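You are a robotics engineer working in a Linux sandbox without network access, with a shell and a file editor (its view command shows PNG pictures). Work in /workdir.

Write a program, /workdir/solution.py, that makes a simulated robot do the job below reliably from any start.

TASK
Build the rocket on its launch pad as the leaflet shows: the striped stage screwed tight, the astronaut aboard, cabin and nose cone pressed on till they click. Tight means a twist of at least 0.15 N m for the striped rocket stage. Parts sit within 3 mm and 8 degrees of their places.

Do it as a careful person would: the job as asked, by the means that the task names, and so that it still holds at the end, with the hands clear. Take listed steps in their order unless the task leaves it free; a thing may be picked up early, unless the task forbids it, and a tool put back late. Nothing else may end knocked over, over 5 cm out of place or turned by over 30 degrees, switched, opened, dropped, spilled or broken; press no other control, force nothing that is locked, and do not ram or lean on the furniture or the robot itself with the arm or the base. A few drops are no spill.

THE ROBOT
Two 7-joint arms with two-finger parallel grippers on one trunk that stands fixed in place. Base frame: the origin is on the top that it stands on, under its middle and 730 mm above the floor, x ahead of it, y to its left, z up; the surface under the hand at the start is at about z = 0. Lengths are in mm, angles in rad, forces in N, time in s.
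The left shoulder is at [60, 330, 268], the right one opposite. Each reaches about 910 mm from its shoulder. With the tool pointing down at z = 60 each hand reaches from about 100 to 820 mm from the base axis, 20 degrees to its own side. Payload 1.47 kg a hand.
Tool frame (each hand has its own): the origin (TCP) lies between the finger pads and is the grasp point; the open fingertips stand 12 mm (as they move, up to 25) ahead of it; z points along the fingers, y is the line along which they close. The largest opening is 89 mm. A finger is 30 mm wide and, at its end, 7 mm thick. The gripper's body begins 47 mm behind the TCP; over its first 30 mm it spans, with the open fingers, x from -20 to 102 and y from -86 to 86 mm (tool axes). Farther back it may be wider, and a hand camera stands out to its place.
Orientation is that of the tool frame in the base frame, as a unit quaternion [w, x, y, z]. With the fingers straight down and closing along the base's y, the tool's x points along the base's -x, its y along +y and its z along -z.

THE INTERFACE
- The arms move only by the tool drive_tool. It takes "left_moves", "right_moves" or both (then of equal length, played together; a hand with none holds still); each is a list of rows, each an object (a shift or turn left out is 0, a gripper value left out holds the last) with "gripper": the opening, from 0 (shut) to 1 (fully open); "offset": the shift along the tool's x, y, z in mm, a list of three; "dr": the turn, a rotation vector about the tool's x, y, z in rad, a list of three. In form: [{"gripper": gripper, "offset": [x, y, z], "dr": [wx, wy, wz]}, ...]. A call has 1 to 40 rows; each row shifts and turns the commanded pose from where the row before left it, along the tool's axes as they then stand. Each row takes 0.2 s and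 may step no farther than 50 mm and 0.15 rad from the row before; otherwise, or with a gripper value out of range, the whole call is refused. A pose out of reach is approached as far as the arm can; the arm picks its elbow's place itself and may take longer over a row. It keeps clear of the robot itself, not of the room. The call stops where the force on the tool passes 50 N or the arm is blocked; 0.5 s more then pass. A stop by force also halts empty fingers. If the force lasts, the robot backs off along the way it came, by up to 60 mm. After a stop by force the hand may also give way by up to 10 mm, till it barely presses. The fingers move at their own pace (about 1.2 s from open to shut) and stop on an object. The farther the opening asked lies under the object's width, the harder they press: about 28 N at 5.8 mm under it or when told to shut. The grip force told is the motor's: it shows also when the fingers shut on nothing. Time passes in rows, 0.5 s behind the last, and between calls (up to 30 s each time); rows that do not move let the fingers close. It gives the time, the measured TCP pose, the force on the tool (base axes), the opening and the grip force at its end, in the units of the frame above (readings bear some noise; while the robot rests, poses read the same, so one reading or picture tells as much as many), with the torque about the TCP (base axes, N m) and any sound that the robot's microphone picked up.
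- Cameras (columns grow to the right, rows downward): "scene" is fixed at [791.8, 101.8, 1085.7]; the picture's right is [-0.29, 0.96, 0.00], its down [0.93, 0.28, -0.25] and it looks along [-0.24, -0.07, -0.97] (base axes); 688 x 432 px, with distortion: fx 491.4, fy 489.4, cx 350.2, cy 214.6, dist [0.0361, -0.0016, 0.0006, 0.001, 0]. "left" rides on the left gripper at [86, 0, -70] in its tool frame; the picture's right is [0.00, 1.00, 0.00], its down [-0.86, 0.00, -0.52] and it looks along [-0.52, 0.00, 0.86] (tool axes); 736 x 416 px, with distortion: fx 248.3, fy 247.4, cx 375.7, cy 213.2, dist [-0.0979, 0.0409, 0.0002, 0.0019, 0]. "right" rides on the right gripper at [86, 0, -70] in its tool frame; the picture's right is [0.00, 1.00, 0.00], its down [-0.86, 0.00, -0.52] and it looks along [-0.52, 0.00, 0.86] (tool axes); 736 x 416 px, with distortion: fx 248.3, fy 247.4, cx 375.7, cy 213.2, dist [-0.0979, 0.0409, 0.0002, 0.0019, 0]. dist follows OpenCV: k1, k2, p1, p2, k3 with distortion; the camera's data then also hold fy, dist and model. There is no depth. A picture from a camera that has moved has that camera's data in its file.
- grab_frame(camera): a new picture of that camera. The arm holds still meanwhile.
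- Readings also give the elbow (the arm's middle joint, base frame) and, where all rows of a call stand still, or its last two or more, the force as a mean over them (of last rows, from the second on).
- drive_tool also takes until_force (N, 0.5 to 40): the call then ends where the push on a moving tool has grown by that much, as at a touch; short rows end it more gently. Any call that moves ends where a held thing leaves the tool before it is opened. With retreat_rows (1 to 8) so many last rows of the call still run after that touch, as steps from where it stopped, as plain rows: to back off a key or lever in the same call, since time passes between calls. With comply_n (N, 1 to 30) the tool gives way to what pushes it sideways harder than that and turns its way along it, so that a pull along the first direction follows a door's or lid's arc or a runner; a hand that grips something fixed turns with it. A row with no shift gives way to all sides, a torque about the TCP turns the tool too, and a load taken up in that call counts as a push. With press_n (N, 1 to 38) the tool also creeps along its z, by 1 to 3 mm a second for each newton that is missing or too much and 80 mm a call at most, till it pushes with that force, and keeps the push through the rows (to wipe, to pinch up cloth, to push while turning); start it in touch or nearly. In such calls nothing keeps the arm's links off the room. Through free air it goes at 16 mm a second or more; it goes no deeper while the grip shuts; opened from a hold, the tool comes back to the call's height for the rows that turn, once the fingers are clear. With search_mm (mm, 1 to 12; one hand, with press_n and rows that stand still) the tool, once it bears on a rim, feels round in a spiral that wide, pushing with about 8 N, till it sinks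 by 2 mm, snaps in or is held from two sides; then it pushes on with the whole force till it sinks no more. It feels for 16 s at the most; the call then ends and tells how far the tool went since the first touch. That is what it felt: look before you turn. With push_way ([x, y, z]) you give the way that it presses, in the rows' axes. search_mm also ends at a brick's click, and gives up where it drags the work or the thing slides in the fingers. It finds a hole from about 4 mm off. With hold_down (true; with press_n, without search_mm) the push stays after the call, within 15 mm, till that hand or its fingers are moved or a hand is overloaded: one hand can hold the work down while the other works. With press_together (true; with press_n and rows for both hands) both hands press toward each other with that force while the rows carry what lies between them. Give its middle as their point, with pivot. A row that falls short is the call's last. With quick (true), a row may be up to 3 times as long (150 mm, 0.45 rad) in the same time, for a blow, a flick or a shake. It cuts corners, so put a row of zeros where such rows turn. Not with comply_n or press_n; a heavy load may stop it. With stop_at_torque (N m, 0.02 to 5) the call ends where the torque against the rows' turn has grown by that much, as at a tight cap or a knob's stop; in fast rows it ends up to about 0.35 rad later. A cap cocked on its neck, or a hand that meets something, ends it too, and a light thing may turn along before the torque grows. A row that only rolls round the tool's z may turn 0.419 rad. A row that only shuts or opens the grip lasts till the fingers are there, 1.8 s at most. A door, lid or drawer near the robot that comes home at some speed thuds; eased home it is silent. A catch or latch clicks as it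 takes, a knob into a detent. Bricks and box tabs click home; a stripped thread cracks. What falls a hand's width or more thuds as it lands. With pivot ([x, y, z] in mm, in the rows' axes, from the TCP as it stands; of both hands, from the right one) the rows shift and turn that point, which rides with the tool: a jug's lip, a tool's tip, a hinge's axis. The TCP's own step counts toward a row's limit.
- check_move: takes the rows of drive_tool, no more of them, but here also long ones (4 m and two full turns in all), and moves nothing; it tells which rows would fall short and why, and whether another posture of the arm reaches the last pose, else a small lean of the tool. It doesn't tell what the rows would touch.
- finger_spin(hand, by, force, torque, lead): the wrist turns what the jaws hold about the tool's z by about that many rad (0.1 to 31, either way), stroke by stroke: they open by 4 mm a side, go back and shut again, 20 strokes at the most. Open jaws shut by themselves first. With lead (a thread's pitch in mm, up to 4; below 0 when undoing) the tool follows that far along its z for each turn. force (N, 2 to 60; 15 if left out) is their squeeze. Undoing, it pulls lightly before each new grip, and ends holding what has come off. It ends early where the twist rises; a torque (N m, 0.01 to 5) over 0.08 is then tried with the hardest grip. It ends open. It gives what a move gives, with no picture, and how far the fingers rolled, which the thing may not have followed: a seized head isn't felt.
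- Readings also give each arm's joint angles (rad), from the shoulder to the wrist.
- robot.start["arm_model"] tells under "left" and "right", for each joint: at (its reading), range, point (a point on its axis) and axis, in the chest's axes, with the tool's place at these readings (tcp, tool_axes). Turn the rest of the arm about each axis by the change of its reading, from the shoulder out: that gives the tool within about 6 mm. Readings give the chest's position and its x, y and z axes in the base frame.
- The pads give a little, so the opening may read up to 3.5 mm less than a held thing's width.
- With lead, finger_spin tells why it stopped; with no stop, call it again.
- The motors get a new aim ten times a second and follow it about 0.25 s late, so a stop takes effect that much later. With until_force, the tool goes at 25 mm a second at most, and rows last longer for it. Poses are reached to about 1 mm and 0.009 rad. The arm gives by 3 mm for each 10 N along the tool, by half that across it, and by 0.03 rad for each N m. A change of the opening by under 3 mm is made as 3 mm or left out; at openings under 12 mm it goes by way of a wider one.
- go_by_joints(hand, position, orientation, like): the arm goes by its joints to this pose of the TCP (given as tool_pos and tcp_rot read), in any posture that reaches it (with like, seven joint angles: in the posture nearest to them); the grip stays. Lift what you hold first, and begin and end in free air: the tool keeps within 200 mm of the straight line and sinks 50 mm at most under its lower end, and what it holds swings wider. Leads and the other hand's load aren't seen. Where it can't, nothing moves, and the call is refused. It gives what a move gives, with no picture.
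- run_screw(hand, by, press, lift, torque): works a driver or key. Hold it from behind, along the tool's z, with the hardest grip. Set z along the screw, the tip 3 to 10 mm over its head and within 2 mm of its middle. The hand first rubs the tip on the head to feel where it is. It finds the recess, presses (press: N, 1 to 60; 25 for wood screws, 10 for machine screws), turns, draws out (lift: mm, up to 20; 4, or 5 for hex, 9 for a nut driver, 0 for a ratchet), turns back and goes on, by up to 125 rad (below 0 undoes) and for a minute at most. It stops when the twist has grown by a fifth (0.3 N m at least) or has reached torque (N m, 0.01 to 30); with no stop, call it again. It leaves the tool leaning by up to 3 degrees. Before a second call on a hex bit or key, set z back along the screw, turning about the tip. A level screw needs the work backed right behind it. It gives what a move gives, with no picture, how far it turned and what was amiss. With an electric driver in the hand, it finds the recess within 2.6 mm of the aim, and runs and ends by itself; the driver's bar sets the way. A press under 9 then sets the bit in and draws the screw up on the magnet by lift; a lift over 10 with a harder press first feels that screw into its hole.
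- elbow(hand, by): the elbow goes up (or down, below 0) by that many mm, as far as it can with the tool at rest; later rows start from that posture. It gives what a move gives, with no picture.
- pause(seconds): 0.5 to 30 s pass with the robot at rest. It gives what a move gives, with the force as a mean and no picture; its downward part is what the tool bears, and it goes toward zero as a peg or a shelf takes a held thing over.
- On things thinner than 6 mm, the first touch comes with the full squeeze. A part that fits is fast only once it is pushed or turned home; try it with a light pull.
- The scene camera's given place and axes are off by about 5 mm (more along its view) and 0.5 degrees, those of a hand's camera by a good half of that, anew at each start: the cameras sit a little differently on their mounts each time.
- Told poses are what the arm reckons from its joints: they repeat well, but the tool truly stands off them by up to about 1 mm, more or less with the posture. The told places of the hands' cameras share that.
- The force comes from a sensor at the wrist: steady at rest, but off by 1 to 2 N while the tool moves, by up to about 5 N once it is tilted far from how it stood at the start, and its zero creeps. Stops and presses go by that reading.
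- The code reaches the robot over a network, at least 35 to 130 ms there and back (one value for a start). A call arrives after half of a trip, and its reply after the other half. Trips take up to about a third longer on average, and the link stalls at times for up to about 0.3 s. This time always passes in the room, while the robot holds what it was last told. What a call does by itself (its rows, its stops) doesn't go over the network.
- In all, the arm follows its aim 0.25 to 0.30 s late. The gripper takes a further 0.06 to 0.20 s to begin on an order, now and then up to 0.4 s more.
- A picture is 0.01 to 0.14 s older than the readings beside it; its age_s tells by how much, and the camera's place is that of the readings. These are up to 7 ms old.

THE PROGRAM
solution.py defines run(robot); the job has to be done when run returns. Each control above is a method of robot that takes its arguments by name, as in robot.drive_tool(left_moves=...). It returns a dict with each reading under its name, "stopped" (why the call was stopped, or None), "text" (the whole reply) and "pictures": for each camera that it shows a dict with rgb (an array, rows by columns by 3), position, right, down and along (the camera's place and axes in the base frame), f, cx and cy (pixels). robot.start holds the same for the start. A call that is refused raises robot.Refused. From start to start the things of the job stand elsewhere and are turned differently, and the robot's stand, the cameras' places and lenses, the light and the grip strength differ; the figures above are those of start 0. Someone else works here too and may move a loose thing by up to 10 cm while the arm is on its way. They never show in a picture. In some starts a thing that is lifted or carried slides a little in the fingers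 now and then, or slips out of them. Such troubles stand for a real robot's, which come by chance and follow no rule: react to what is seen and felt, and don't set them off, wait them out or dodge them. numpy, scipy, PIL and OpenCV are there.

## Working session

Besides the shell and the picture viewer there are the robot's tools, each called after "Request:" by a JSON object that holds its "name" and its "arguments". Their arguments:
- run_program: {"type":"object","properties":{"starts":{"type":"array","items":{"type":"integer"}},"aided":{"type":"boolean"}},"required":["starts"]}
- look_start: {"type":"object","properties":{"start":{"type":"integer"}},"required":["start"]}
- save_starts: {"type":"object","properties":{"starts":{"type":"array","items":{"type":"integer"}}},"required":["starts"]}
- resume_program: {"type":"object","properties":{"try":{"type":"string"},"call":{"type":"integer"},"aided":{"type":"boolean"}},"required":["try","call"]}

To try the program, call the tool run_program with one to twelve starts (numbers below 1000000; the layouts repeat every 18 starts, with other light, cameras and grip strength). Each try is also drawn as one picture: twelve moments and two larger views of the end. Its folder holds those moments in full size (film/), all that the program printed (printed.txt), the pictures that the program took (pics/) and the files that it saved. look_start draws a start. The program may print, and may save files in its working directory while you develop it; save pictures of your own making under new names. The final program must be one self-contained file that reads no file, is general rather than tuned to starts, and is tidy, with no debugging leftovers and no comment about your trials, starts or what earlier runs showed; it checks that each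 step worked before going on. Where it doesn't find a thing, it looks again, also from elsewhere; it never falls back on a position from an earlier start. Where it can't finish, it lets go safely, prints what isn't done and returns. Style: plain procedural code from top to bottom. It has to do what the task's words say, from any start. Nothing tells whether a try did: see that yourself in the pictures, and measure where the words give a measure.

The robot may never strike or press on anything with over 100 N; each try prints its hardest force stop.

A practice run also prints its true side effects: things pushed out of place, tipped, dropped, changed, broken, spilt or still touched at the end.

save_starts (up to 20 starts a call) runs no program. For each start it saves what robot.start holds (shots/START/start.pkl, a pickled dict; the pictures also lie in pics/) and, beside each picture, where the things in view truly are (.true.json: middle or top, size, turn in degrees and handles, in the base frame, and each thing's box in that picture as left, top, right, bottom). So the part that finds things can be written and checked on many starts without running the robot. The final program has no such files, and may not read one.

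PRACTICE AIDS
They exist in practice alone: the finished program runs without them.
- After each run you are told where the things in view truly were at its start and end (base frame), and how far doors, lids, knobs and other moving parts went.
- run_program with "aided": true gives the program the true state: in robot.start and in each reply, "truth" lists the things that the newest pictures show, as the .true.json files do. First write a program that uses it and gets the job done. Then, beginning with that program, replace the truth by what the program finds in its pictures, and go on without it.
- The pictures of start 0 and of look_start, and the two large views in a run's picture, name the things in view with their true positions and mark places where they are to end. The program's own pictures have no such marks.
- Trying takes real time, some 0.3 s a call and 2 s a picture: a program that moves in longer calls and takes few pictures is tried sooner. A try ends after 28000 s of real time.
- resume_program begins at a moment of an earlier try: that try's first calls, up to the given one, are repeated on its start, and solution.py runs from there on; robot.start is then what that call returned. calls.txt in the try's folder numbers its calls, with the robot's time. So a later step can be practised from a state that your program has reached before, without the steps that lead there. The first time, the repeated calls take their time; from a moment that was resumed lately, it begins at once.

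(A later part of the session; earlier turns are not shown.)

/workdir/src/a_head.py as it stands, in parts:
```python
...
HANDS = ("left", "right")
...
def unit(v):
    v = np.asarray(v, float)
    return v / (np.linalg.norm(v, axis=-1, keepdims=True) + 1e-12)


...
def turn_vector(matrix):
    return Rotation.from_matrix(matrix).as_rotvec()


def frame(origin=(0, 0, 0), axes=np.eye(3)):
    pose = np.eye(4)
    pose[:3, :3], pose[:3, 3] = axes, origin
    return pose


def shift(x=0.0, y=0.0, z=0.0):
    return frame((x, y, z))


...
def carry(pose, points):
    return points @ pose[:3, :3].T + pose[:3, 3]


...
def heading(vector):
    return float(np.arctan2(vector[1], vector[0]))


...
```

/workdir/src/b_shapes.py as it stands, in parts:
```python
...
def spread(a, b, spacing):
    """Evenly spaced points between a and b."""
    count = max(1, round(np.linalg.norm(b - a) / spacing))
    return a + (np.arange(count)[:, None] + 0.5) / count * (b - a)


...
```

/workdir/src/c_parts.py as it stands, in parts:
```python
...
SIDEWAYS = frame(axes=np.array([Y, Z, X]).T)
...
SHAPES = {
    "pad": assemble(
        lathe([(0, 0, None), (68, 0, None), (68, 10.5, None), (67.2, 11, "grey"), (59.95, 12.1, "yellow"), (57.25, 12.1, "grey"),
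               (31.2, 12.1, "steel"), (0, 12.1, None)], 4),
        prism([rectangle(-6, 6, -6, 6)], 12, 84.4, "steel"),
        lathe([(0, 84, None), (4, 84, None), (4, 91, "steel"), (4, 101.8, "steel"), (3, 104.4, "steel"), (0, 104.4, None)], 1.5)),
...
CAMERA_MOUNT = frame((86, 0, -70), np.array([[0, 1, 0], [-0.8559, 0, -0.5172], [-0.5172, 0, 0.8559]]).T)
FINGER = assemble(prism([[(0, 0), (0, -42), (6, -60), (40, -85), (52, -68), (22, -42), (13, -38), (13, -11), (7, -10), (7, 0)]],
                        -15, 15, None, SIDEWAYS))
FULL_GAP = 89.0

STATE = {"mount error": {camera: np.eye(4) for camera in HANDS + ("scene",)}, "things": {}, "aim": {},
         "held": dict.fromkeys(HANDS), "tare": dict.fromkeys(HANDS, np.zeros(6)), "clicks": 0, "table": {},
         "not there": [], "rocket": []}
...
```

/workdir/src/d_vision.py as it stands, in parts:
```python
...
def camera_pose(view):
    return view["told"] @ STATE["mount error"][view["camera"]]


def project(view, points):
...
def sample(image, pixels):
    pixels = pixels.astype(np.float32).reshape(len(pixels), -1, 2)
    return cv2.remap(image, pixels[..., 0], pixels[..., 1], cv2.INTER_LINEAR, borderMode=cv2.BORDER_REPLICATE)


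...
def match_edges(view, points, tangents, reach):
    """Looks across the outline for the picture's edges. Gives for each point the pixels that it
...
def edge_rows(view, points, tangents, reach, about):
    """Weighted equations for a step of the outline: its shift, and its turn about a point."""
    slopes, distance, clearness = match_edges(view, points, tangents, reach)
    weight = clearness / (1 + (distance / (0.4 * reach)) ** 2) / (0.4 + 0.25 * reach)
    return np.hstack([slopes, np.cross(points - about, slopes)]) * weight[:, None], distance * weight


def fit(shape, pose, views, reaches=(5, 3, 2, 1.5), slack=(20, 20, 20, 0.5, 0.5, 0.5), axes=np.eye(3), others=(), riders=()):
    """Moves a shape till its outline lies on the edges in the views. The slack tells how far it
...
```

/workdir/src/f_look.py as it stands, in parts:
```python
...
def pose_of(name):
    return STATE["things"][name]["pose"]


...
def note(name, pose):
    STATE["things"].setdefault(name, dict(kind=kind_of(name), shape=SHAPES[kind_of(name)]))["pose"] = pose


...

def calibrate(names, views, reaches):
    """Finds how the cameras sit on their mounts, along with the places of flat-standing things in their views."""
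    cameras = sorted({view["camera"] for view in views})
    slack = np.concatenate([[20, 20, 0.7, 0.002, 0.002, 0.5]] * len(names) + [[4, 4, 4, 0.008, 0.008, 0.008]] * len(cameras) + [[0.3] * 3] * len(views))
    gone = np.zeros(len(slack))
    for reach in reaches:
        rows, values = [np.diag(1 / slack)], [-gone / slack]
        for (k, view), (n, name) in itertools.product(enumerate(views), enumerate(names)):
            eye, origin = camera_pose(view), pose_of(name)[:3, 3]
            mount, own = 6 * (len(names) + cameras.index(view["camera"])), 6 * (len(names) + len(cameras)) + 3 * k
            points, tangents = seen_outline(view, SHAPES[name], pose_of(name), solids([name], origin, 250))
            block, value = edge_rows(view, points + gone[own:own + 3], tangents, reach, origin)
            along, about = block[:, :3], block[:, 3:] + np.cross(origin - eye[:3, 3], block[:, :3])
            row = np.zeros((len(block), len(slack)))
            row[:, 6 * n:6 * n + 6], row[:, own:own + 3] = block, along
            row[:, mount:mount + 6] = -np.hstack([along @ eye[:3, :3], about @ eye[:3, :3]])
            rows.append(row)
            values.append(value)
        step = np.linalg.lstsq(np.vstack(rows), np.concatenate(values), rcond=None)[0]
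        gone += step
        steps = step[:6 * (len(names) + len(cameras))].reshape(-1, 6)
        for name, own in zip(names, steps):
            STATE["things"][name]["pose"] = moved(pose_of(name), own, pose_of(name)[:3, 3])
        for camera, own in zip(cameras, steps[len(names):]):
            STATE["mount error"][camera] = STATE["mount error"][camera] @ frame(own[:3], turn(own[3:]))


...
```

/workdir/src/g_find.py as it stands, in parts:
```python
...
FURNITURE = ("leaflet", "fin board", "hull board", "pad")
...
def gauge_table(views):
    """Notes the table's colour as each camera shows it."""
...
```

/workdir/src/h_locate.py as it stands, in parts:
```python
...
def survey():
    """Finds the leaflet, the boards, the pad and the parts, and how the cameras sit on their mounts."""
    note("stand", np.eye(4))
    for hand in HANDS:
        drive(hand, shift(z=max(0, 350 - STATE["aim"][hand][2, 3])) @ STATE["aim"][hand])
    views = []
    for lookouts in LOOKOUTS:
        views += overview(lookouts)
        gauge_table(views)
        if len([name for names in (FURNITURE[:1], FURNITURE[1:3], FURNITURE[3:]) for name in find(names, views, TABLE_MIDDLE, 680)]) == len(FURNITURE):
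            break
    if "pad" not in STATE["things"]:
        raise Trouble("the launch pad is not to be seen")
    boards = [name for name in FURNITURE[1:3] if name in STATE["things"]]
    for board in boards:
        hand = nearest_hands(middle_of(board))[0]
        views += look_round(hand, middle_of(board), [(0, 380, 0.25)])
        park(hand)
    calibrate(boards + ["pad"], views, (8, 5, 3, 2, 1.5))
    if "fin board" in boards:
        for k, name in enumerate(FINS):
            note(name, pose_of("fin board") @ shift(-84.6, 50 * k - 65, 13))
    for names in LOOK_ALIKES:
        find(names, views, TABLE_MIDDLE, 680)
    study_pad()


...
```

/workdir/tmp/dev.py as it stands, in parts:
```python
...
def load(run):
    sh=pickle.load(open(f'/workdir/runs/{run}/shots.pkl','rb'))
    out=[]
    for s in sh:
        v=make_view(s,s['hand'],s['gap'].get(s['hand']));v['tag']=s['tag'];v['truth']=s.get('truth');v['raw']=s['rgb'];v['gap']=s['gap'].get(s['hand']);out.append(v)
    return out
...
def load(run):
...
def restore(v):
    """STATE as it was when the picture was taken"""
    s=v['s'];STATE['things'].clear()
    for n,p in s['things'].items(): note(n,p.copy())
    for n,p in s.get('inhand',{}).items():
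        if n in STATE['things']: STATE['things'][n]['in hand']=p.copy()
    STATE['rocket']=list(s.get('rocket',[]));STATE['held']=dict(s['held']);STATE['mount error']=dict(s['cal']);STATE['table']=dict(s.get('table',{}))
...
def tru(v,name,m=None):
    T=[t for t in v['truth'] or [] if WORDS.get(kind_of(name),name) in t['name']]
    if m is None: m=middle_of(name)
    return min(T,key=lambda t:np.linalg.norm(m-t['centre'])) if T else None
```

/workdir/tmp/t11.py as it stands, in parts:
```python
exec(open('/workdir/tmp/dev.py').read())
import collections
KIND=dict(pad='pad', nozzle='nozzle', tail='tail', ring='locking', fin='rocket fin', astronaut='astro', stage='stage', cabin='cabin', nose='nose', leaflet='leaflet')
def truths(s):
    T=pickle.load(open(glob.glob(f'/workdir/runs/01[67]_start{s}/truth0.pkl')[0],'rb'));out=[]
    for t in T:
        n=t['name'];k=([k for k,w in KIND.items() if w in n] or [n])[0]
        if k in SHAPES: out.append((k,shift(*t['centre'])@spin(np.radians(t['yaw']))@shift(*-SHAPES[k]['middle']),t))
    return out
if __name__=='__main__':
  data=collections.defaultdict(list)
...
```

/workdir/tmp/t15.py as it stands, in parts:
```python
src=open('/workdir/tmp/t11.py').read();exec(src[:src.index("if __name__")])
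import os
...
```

View /workdir/tmp/a.png

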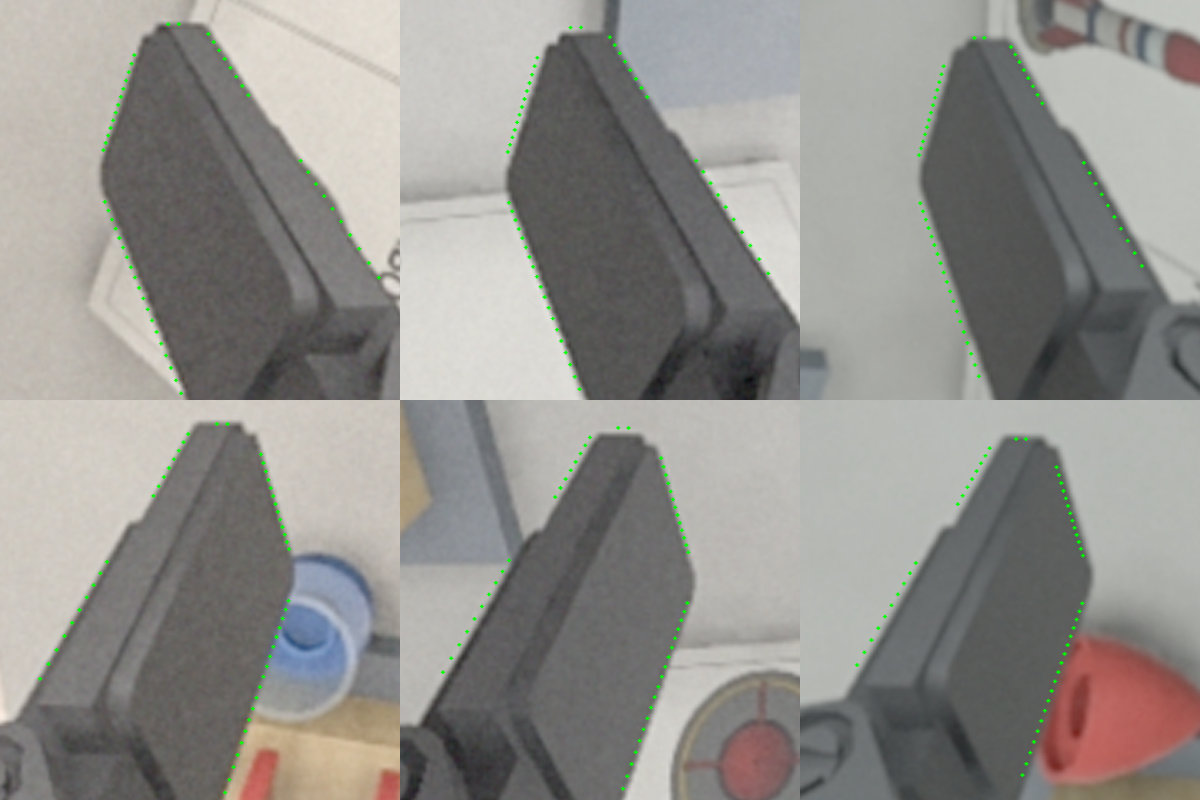

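```bash
cd /workdir && python3 - <<'EOF'
p='src/c_parts.py';s=open(p).read()
s=s.replace('''(22, -42), (13, -38), (13, -11), (7, -10), (7, 0)]],
                        -15, 15, None, SIDEWAYS))
FULL_GAP = 89.0
''','''(22, -42), (10, -38), (10, -17), (7.5, -15), (7.5, 0)]],
                        -15, 15, None, SIDEWAYS))
FULL_GAP = 89.0

# The outline of the open fingers as the hand's camera sees it: points and directions in the tool frame.
FINGER_LINES = np.array([((-14.9, 44.4, -22), (-14.9, 44.4, 6)), ((-10, 44.4, 9.7), (10, 44.4, 9.7)), ((14, 47.2, 10.2), (14, 50, 10.2)),
                         ((14, 52.3, -3), (14, 52.3, 9)), ((14, 53.4, -26), (14, 53.4, -11))])
FINGER_EDGES = np.array([np.r_[point, unit(b - a)] for side in (1, -1) for a, b in FINGER_LINES * [1, side, 1] for point in spread(a, b, 1.5)])
''')
open(p,'w').write(s)
p='src/f_look.py';s=open(p).read()
s=s.replace('''    """Finds how the cameras sit on their mounts, along with the places of flat-standing things in their views."""''',
'''    """Finds how the cameras sit on their mounts, from the open fingers and from flat-standing things
    in their views, along with the places of those things."""''')
s=s.replace('''        step = np.linalg.lstsq(np.vstack(rows)''','''        for view in (view for view in views if view["camera"] in HANDS):
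            eye, mount = camera_pose(view), 6 * (len(names) + cameras.index(view["camera"]))
            block, value = edge_rows(view, carry(view["tool"], FINGER_EDGES[:, :3]), FINGER_EDGES[:, 3:] @ view["tool"][:3, :3].T, reach, eye[:3, 3])
            row = np.zeros((len(block), len(slack)))
            row[:, mount:mount + 6] = -block @ np.kron(np.eye(2), eye[:3, :3])
            rows.append(row)
            values.append(value)
        step = np.linalg.lstsq(np.vstack(rows)''')
open(p,'w').write(s)
EOF
cat > tmp/t21.py <<'EOF'
exec(open('/workdir/tmp/dev.py').read())
def me(): return {k: np.r_[v[:3, 3], turn_vector(v[:3, :3]) * 1000].round(1).tolist() for k, v in STATE['mount error'].items() if k!='scene'}
def res(vs):
    for h in HANDS:
        out=[]
        for side in (1,-1):
            for (p,q),ax in zip(FINGER_LINES*[1,side,1],(0,2,2,1,1)):
                P=spread(p,q,1.5);o=[]
                for v in vs:
                    if v['camera']!=h: continue
                    g,d,c=match_edges(v,carry(v['tool'],P),np.tile(v['tool'][:3,:3]@unit(q-p),(len(P),1)),2.5);o+=list((d/(g@v['tool'][:3,ax]*[1,side,1][ax]))[c>.5])
                out.append(np.median(o))
        print('   finger res',h,np.array(out))
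        for v in vs:
            if v['camera']==h: 
                p=fit(SHAPES['pad'],pose_of('pad'),[v],(3,2,1.5),(5,5,5,.0001,.0001,.0001));print('      pad by view',(p-pose_of('pad'))[:3,3])
for run in sys.argv[1:]:
    sh=load(run);restore(sh[19]);print(run,me(),pose_of('pad')[:3,3],np.degrees(heading(pose_of('pad')[:3,0])),tru(sh[10],'pad'))
    vs=sh[9:19];res(vs)
    STATE['mount error']={k:np.eye(4) for k in STATE['mount error']}
    calibrate(FURNITURE[1:],sh[:9],(10,8,5,3,2,1.5));print(me())
    calibrate(['pad'],vs,(5,3,2,2,1.5,1.5));print(me(),pose_of('pad')[:3,3],np.degrees(heading(pose_of('pad')[:3,0])));res(vs)
    pickle.dump(STATE['mount error'],open(f'tmp/cal_{run}.pkl','wb'))
EOF
python3 tmp/t21.py 018_start19 018_start21
```

```text
018_start19 {'left': [1.4, -0.9, -6.1, -4.0, -3.3, 2.9], 'right': [-1.7, -2.4, 1.4, -0.9, 1.2, 3.0]} [ 412.86 -105.75    0.03] -0.6043345107576029 {'name': 'launch pad', 'centre': [413.0, -106.0, 52.0], 'size': [136.0, 136.0, 104.0], 'yaw': 90.0, 'tilt': 0, 'foot_top_z': [0.0, 104.0]}
   finger res left [ 1.77 -1.48 -0.09  0.69  0.86 -1.64  1.79  0.58 -0.91 -0.71]
      pad by view [-0.12  0.66  0.12]
      pad by view [-0.03  0.35 -0.2 ]
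      pad by view [0.1  0.37 0.01]
      pad by view [ 0.34 -0.01 -0.03]
      pad by view [0.66 0.35 0.17]
   finger res right [ 0.38  0.18  0.36  0.38  0.21 -0.2   0.81  0.68 -0.    0.2 ]
      pad by view [ 0.14 -0.43 -0.18]
      pad by view [ 0.19 -0.35  0.01]
      pad by view [-0.16 -0.26  0.13]
      pad by view [-0.38 -0.31 -0.32]
      pad by view [-0.47 -0.07  0.1 ]
{'left': [0.1, -0.9, -6.2, -5.9, -0.8, -0.4], 'right': [-2.0, -2.0, 1.1, -1.3, 1.7, 0.4]}
{'left': [-0.3, -0.7, -6.3, -3.5, 2.2, -2.0], 'right': [-2.1, -1.9, 1.1, 0.5, 2.2, 0.8]} [ 412.87 -105.71    0.28] -0.09877861945200307
   finger res left [-0.02  0.   -0.07 -0.12  0.08 -0.07 -0.01  0.02 -0.18  0.06]
      pad by view [-0.22  0.55  0.15]
      pad by view [ 0.24  0.32 -0.25]
      pad by view [ 0.27  0.44 -0.05]
      pad by view [ 0.32 -0.14 -0.07]
      pad by view [0.61 0.54 0.16]
   finger res right [-0.02  0.03 -0.21  0.14 -0.05 -0.17  0.04 -0.04 -0.01  0.17]
      pad by view [ 0.22 -0.5  -0.13]
      pad by view [ 0.12 -0.3   0.1 ]
      pad by view [-0.22 -0.24  0.18]
      pad by view [-0.44 -0.33 -0.22]
      pad by view [-0.61 -0.09  0.21]
018_start21 {'left': [-3.0, 0.5, 2.8, -2.5, 0.3, 5.3], 'right': [-1.7, 1.1, 0.7, 0.6, -0.1, -1.0]} [475.31 -66.94   0.75] 31.918963324027164 {'name': 'launch pad', 'centre': [476.0, -67.0, 52.0], 'size': [136.0, 136.0, 104.0], 'yaw': 122.0, 'tilt': 0, 'foot_top_z': [0.0, 104.0]}
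   finger res left [ 0.5  -0.34  0.27  0.59  0.01 -0.15  0.3   0.37 -0.02  0.06]
      pad by view [-0.41 -0.58 -0.22]
      pad by view [-0.04 -0.32  0.08]
      pad by view [-0.03  0.03  0.22]
      pad by view [-0.53  0.16 -0.35]
      pad by view [-0.37 -0.13  0.05]
   finger res right [ 0.31 -1.17 -1.03  0.16 -0.22 -1.31 -0.16 -1.07 -0.59 -0.56]
      pad by view [0.38 0.41 0.02]
      pad by view [ 0.06  0.1  -0.09]
      pad by view [0.14 0.28 0.3 ]
      pad by view [ 0.05 -0.42 -0.7 ]
      pad by view [0.59 0.24 0.11]
{'left': [-0.4, -1.9, 0.3, -7.3, -5.2, 2.9], 'right': [-1.9, 0.3, 1.0, -1.1, -1.0, -0.4]}
{'left': [0.5, -3.8, 2.8, -15.7, -10.9, 8.0], 'right': [-2.1, 0.1, 1.1, -1.9, 0.7, -0.4]} [475.31 -67.     0.34] 31.808775192978185
   finger res left [-0.41 -2.14   nan -0.44 -0.94 -2.16   nan   nan -0.13  0.06]
      pad by view [-0.41 -0.66  0.45]
      pad by view [-0.46 -0.92  0.43]
      pad by view [ 0.06 -0.61  0.62]
      pad by view [-0.58  0.37  0.44]
      pad by view [ 0.4  -0.28 -0.02]
   finger res right [ 0.06 -0.05  0.18  0.12 -0.21 -0.14 -0.03  0.06 -0.03  0.1 ]
      pad by view [ 0.34  0.67 -0.02]
      pad by view [ 0.16  0.32 -0.22]
      pad by view [0.   0.49 0.13]
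      pad by view [-0.07 -0.32 -0.77]
      pad by view [ 0.43  0.18 -0.11]
numpy/_core/fromnumeric.py:3860: RuntimeWarning: Mean of empty slice.
  return _methods._mean(a, axis=axis, dtype=dtype,
numpy/_core/_methods.py:144: RuntimeWarning: invalid value encountered in scalar divide
  ret = ret.dtype.type(ret / rcount)
```

```bash
cd /workdir && python3 - <<'EOF'
p='src/c_parts.py';s=open(p).read()
i=s.index('# The outline of the open fingers');j=s.index('STATE = ')
s=s[:i]+'''# The outline of an open finger as the hand's camera sees it: lines in the tool frame, with the way out of the finger.
FINGER_LINES = np.array([((-14.9, 44.4, -22), (-14.9, 44.4, 6), -2 * X), ((-10, 44.4, 9.7), (10, 44.4, 9.7), 2 * Z),
                         ((14, 47.2, 10.2), (14, 50, 10.2), Z), ((14, 52.3, -3), (14, 52.3, 9), Y), ((14, 53.4, -26), (14, 53.4, -11), Y)])
FINGER_POINTS, FINGER_TANGENTS, FINGER_OUTWARD = np.array([(point, unit(b - a), out) for side in (1, -1) for a, b, out in FINGER_LINES * [1, side, 1]
                                                           for point in spread(a, b, 1.5)]).transpose(1, 0, 2)

'''+s[j:]
open(p,'w').write(s)
p='src/f_look.py';s=open(p).read()
s=s.replace('''carry(view["tool"], FINGER_EDGES[:, :3]), FINGER_EDGES[:, 3:] @ view["tool"][:3, :3].T, reach, eye[:3, 3])''','''carry(view["tool"], FINGER_POINTS), FINGER_TANGENTS @ view["tool"][:3, :3].T, min(reach, 3), eye[:3, 3])''')
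s=s.replace('''def calibrate(''','''def sight_fingers(views):
    """Finds roughly how the hands' cameras sit on their mounts, from where the open fingers show dark."""
    steps = np.arange(-9, 9.1, 0.6)
    shifts = np.array(list(itertools.product(steps, steps, 1.3 * steps[::3])))
    for hand in HANDS:
        own = [view for view in views if view["camera"] == hand]
        STATE["mount error"][hand] = np.eye(4)
        if own:
            image, tool = np.mean([view["rgb"].mean(2) for view in own], 0), own[0]["tool"]
            points = carry(tool, FINGER_POINTS) - (shifts @ own[0]["told"][:3, :3].T)[:, None]
            outside, inside = (sample(image, project(own[0], points + way * FINGER_OUTWARD @ tool[:3, :3].T)) for way in (0.7, -0.7))
            STATE["mount error"][hand] = shift(*shifts[(outside - inside).sum(1).argmax()])


def calibrate(''')
open(p,'w').write(s)
p='src/h_locate.py';s=open(p).read()
s=s.replace('''        gauge_table(views)
''','''        sight_fingers(views)
        gauge_table(views)
''')
open(p,'w').write(s)
p='tmp/t21.py';s=open(p).read()
s=s.replace("for (p,q),ax in","for (p,q,_),ax in").replace("    calibrate(FURN","    sight_fingers(sh[:7]);print(me())\n    calibrate(FURN").replace(";res(vs)\n    STATE","\n    STATE").replace("if v['camera']==h: \n","if 0:\n")
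open(p,'w').write(s)
EOF
python3 tmp/t21.py 018_start19 018_start21
cat > tmp/t22.py <<'EOF'
src=open('/workdir/tmp/t21.py').read();exec(src[:src.index("for run in")])
src=open('/workdir/tmp/t11.py').read();exec(src[src.index("import coll"):src.index("if __name__")])
A=[]
for s in range(18,36):
    sh=load(f'01[67]_start{s}');STATE['things'].clear()
    for k,p,t in truths(s):
        if k in FURNITURE: note(k,p)
    sight_fingers(sh);calibrate(FURNITURE[1:],sh,(8,5,3,2,1.5));m=me();A+=list(m.values())
    r=[]
    for h in HANDS:
        d=np.concatenate([match_edges(v,carry(v['tool'],FINGER_POINTS),FINGER_TANGENTS@v['tool'][:3,:3].T,3)[1] for v in sh if v['camera']==h]);r.append(np.median(np.abs(d)))
    print(s,m,np.array(r))
A=np.array(A);print(A.mean(0),A.std(0))
EOF
python3 tmp/t22.py
```

```text
018_start19 {'left': [1.4, -0.9, -6.1, -4.0, -3.3, 2.9], 'right': [-1.7, -2.4, 1.4, -0.9, 1.2, 3.0]} [ 412.86 -105.75    0.03] -0.6043345107576029 {'name': 'launch pad', 'centre': [413.0, -106.0, 52.0], 'size': [136.0, 136.0, 104.0], 'yaw': 90.0, 'tilt': 0, 'foot_top_z': [0.0, 104.0]}
{'left': [-0.0, -0.0, -7.0, 0.0, 0.0, 0.0], 'right': [-1.8, -1.2, -0.0, 0.0, 0.0, 0.0]}
{'left': [0.1, -0.9, -6.2, -5.9, -0.7, -0.3], 'right': [-2.0, -2.0, 1.1, -1.3, 1.7, 0.4]}
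{'left': [-0.3, -0.7, -6.3, -3.5, 2.2, -2.0], 'right': [-2.1, -1.9, 1.1, 0.5, 2.2, 0.8]} [ 412.87 -105.71    0.28] -0.09616049058355096
   finger res left [-0.01  0.   -0.06 -0.14  0.09 -0.06 -0.01  0.03 -0.17  0.06]
   finger res right [-0.02  0.04 -0.21  0.14 -0.05 -0.17  0.04 -0.04 -0.01  0.17]
018_start21 {'left': [-3.0, 0.5, 2.8, -2.5, 0.3, 5.3], 'right': [-1.7, 1.1, 0.7, 0.6, -0.1, -1.0]} [475.31 -66.94   0.75] 31.918963324027164 {'name': 'launch pad', 'centre': [476.0, -67.0, 52.0], 'size': [136.0, 136.0, 104.0], 'yaw': 122.0, 'tilt': 0, 'foot_top_z': [0.0, 104.0]}
{'left': [-3.6, 1.2, 2.3, 0.0, 0.0, 0.0], 'right': [-1.8, 0.6, -0.0, 0.0, 0.0, 0.0]}
{'left': [-3.4, 0.6, 3.0, -3.1, 1.0, 1.8], 'right': [-1.9, 0.3, 1.0, -1.0, -0.6, -0.3]}
{'left': [-3.3, 0.8, 2.9, -1.3, 1.3, 4.1], 'right': [-2.0, 0.1, 1.1, -2.0, 0.5, -0.2]} [475.28 -66.9    0.46] 31.959000042607567
   finger res left [-0.04 -0.    0.07  0.22 -0.36 -0.07  0.    0.02 -0.05  0.05]
   finger res right [ 0.05 -0.06  0.17  0.13 -0.21 -0.13 -0.04  0.05 -0.03  0.09]
18 {'left': [2.9, -0.6, -7.2, -0.8, 5.8, -3.7], 'right': [-0.6, -1.3, -5.3, -3.0, -2.4, -0.3]} [0.08 0.18]
19 {'left': [0.2, -0.8, -6.2, -5.1, -0.8, -0.1], 'right': [-2.0, -2.0, 1.1, -1.7, 2.0, 0.4]} [0.1  0.15]
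20 {'left': [-0.8, 1.7, -6.1, -1.8, 2.4, 2.8], 'right': [3.1, -0.3, -4.3, -2.1, -2.1, 1.9]} [0.1  0.15]
21 {'left': [-3.4, 0.7, 3.0, -2.7, 1.4, 2.2], 'right': [-1.9, 0.3, 1.0, -0.7, -0.8, -0.2]} [0.15 0.11]
22 {'left': [1.2, -1.0, 1.8, -1.8, 1.5, -7.8], 'right': [-1.1, 2.6, 1.2, -5.6, -7.2, -3.0]} [0.13 0.13]
23 {'left': [1.7, 2.0, 3.2, -2.4, -1.2, -2.5], 'right': [-2.8, 2.9, 3.8, -1.9, 3.8, 1.5]} [0.11 0.15]
24 {'left': [0.1, 2.7, -3.9, -2.9, 2.6, -1.7], 'right': [-2.9, 1.6, 2.2, 0.8, 1.8, 1.9]} [0.14 0.15]
25 {'left': [1.9, 3.7, -0.1, 1.7, 1.8, 2.8], 'right': [1.4, 1.2, 4.5, -0.6, -1.3, 2.5]} [0.1  0.29]
26 {'left': [0.7, -1.3, 1.0, -0.4, 4.6, 1.7], 'right': [2.8, 1.7, -6.5, 5.3, 5.2, 2.2]} [0.11 0.12]
27 {'left': [-1.3, 1.1, -6.6, 0.3, 4.6, -4.0], 'right': [-1.6, 1.2, -6.7, 3.3, 6.3, -0.8]} [0.14 0.12]
28 {'left': [-0.7, -0.9, 1.9, -4.9, 1.8, -1.0], 'right': [-0.8, 2.7, 2.1, -3.9, 0.7, 2.4]} [0.17 0.12]
29 {'left': [0.8, -0.6, -2.3, -0.0, 3.5, 3.5], 'right': [-0.6, 2.9, 3.8, 5.0, -2.6, -0.3]} [0.14 0.19]
30 {'left': [1.4, 0.5, 6.4, -0.1, -2.6, 3.2], 'right': [-1.4, -2.8, -2.8, -0.7, -4.4, 0.2]} [0.12 0.13]
31 {'left': [1.9, 0.9, -0.7, -4.4, 3.5, 0.1], 'right': [-2.4, 0.3, -2.1, -0.3, -1.5, -2.5]} [0.1  0.14]
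32 {'left': [2.1, 0.9, -0.0, -0.1, -5.7, 1.0], 'right': [-0.9, 2.1, -2.3, -0.7, 5.5, 2.1]} [0.17 0.11]
33 {'left': [3.6, -0.1, 2.3, 0.2, 0.2, -3.6], 'right': [2.0, 1.4, 3.3, 4.4, -1.8, -1.3]} [0.16 0.11]
34 {'left': [-0.2, -2.1, 4.2, 5.6, 3.4, -2.7], 'right': [3.3, -2.6, -8.4, 1.0, 7.0, 3.6]} [0.13 0.1 ]
35 {'left': [-2.0, -1.4, 1.0, 3.3, -3.6, 0.3], 'right': [-2.0, 0.6, -0.3, -0.3, 3.0, -3.3]} [0.11 0.11]
[ 0.05  0.5  -0.67 -0.5   0.96 -0.07] [1.93 1.67 3.95 2.83 3.46 2.58]
```

```bash
cd /workdir; ls; wc -l src/*; cat build.sh
```

```text
__pycache__
build.sh
ckpt
old
pics
runs
shots
solution.py
src
start0
tmp
   85 src/a_head.py
  167 src/b_shapes.py
   82 src/c_parts.py
  103 src/d_vision.py
  283 src/e_arms.py
  101 src/f_look.py
  244 src/g_find.py
  165 src/h_locate.py
  183 src/i_grasp.py
  220 src/j_build.py
   49 src/m_main.py
   97 src/z_dev.py
 1779 total
#!/bin/bash
# build.sh [patch file]  -> solution.py (dev) ; "build.sh final" leaves the dev wrapper and "# DEV" lines out
cd /workdir
if [ "$1" = final ]; then cat src/[a-m]_*.py | grep -v '# DEV$' > solution.py
else cat src/[a-m]_*.py src/z_dev.py $1 > solution.py; fi
python3 -m py_compile solution.py && wc -l solution.py
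```

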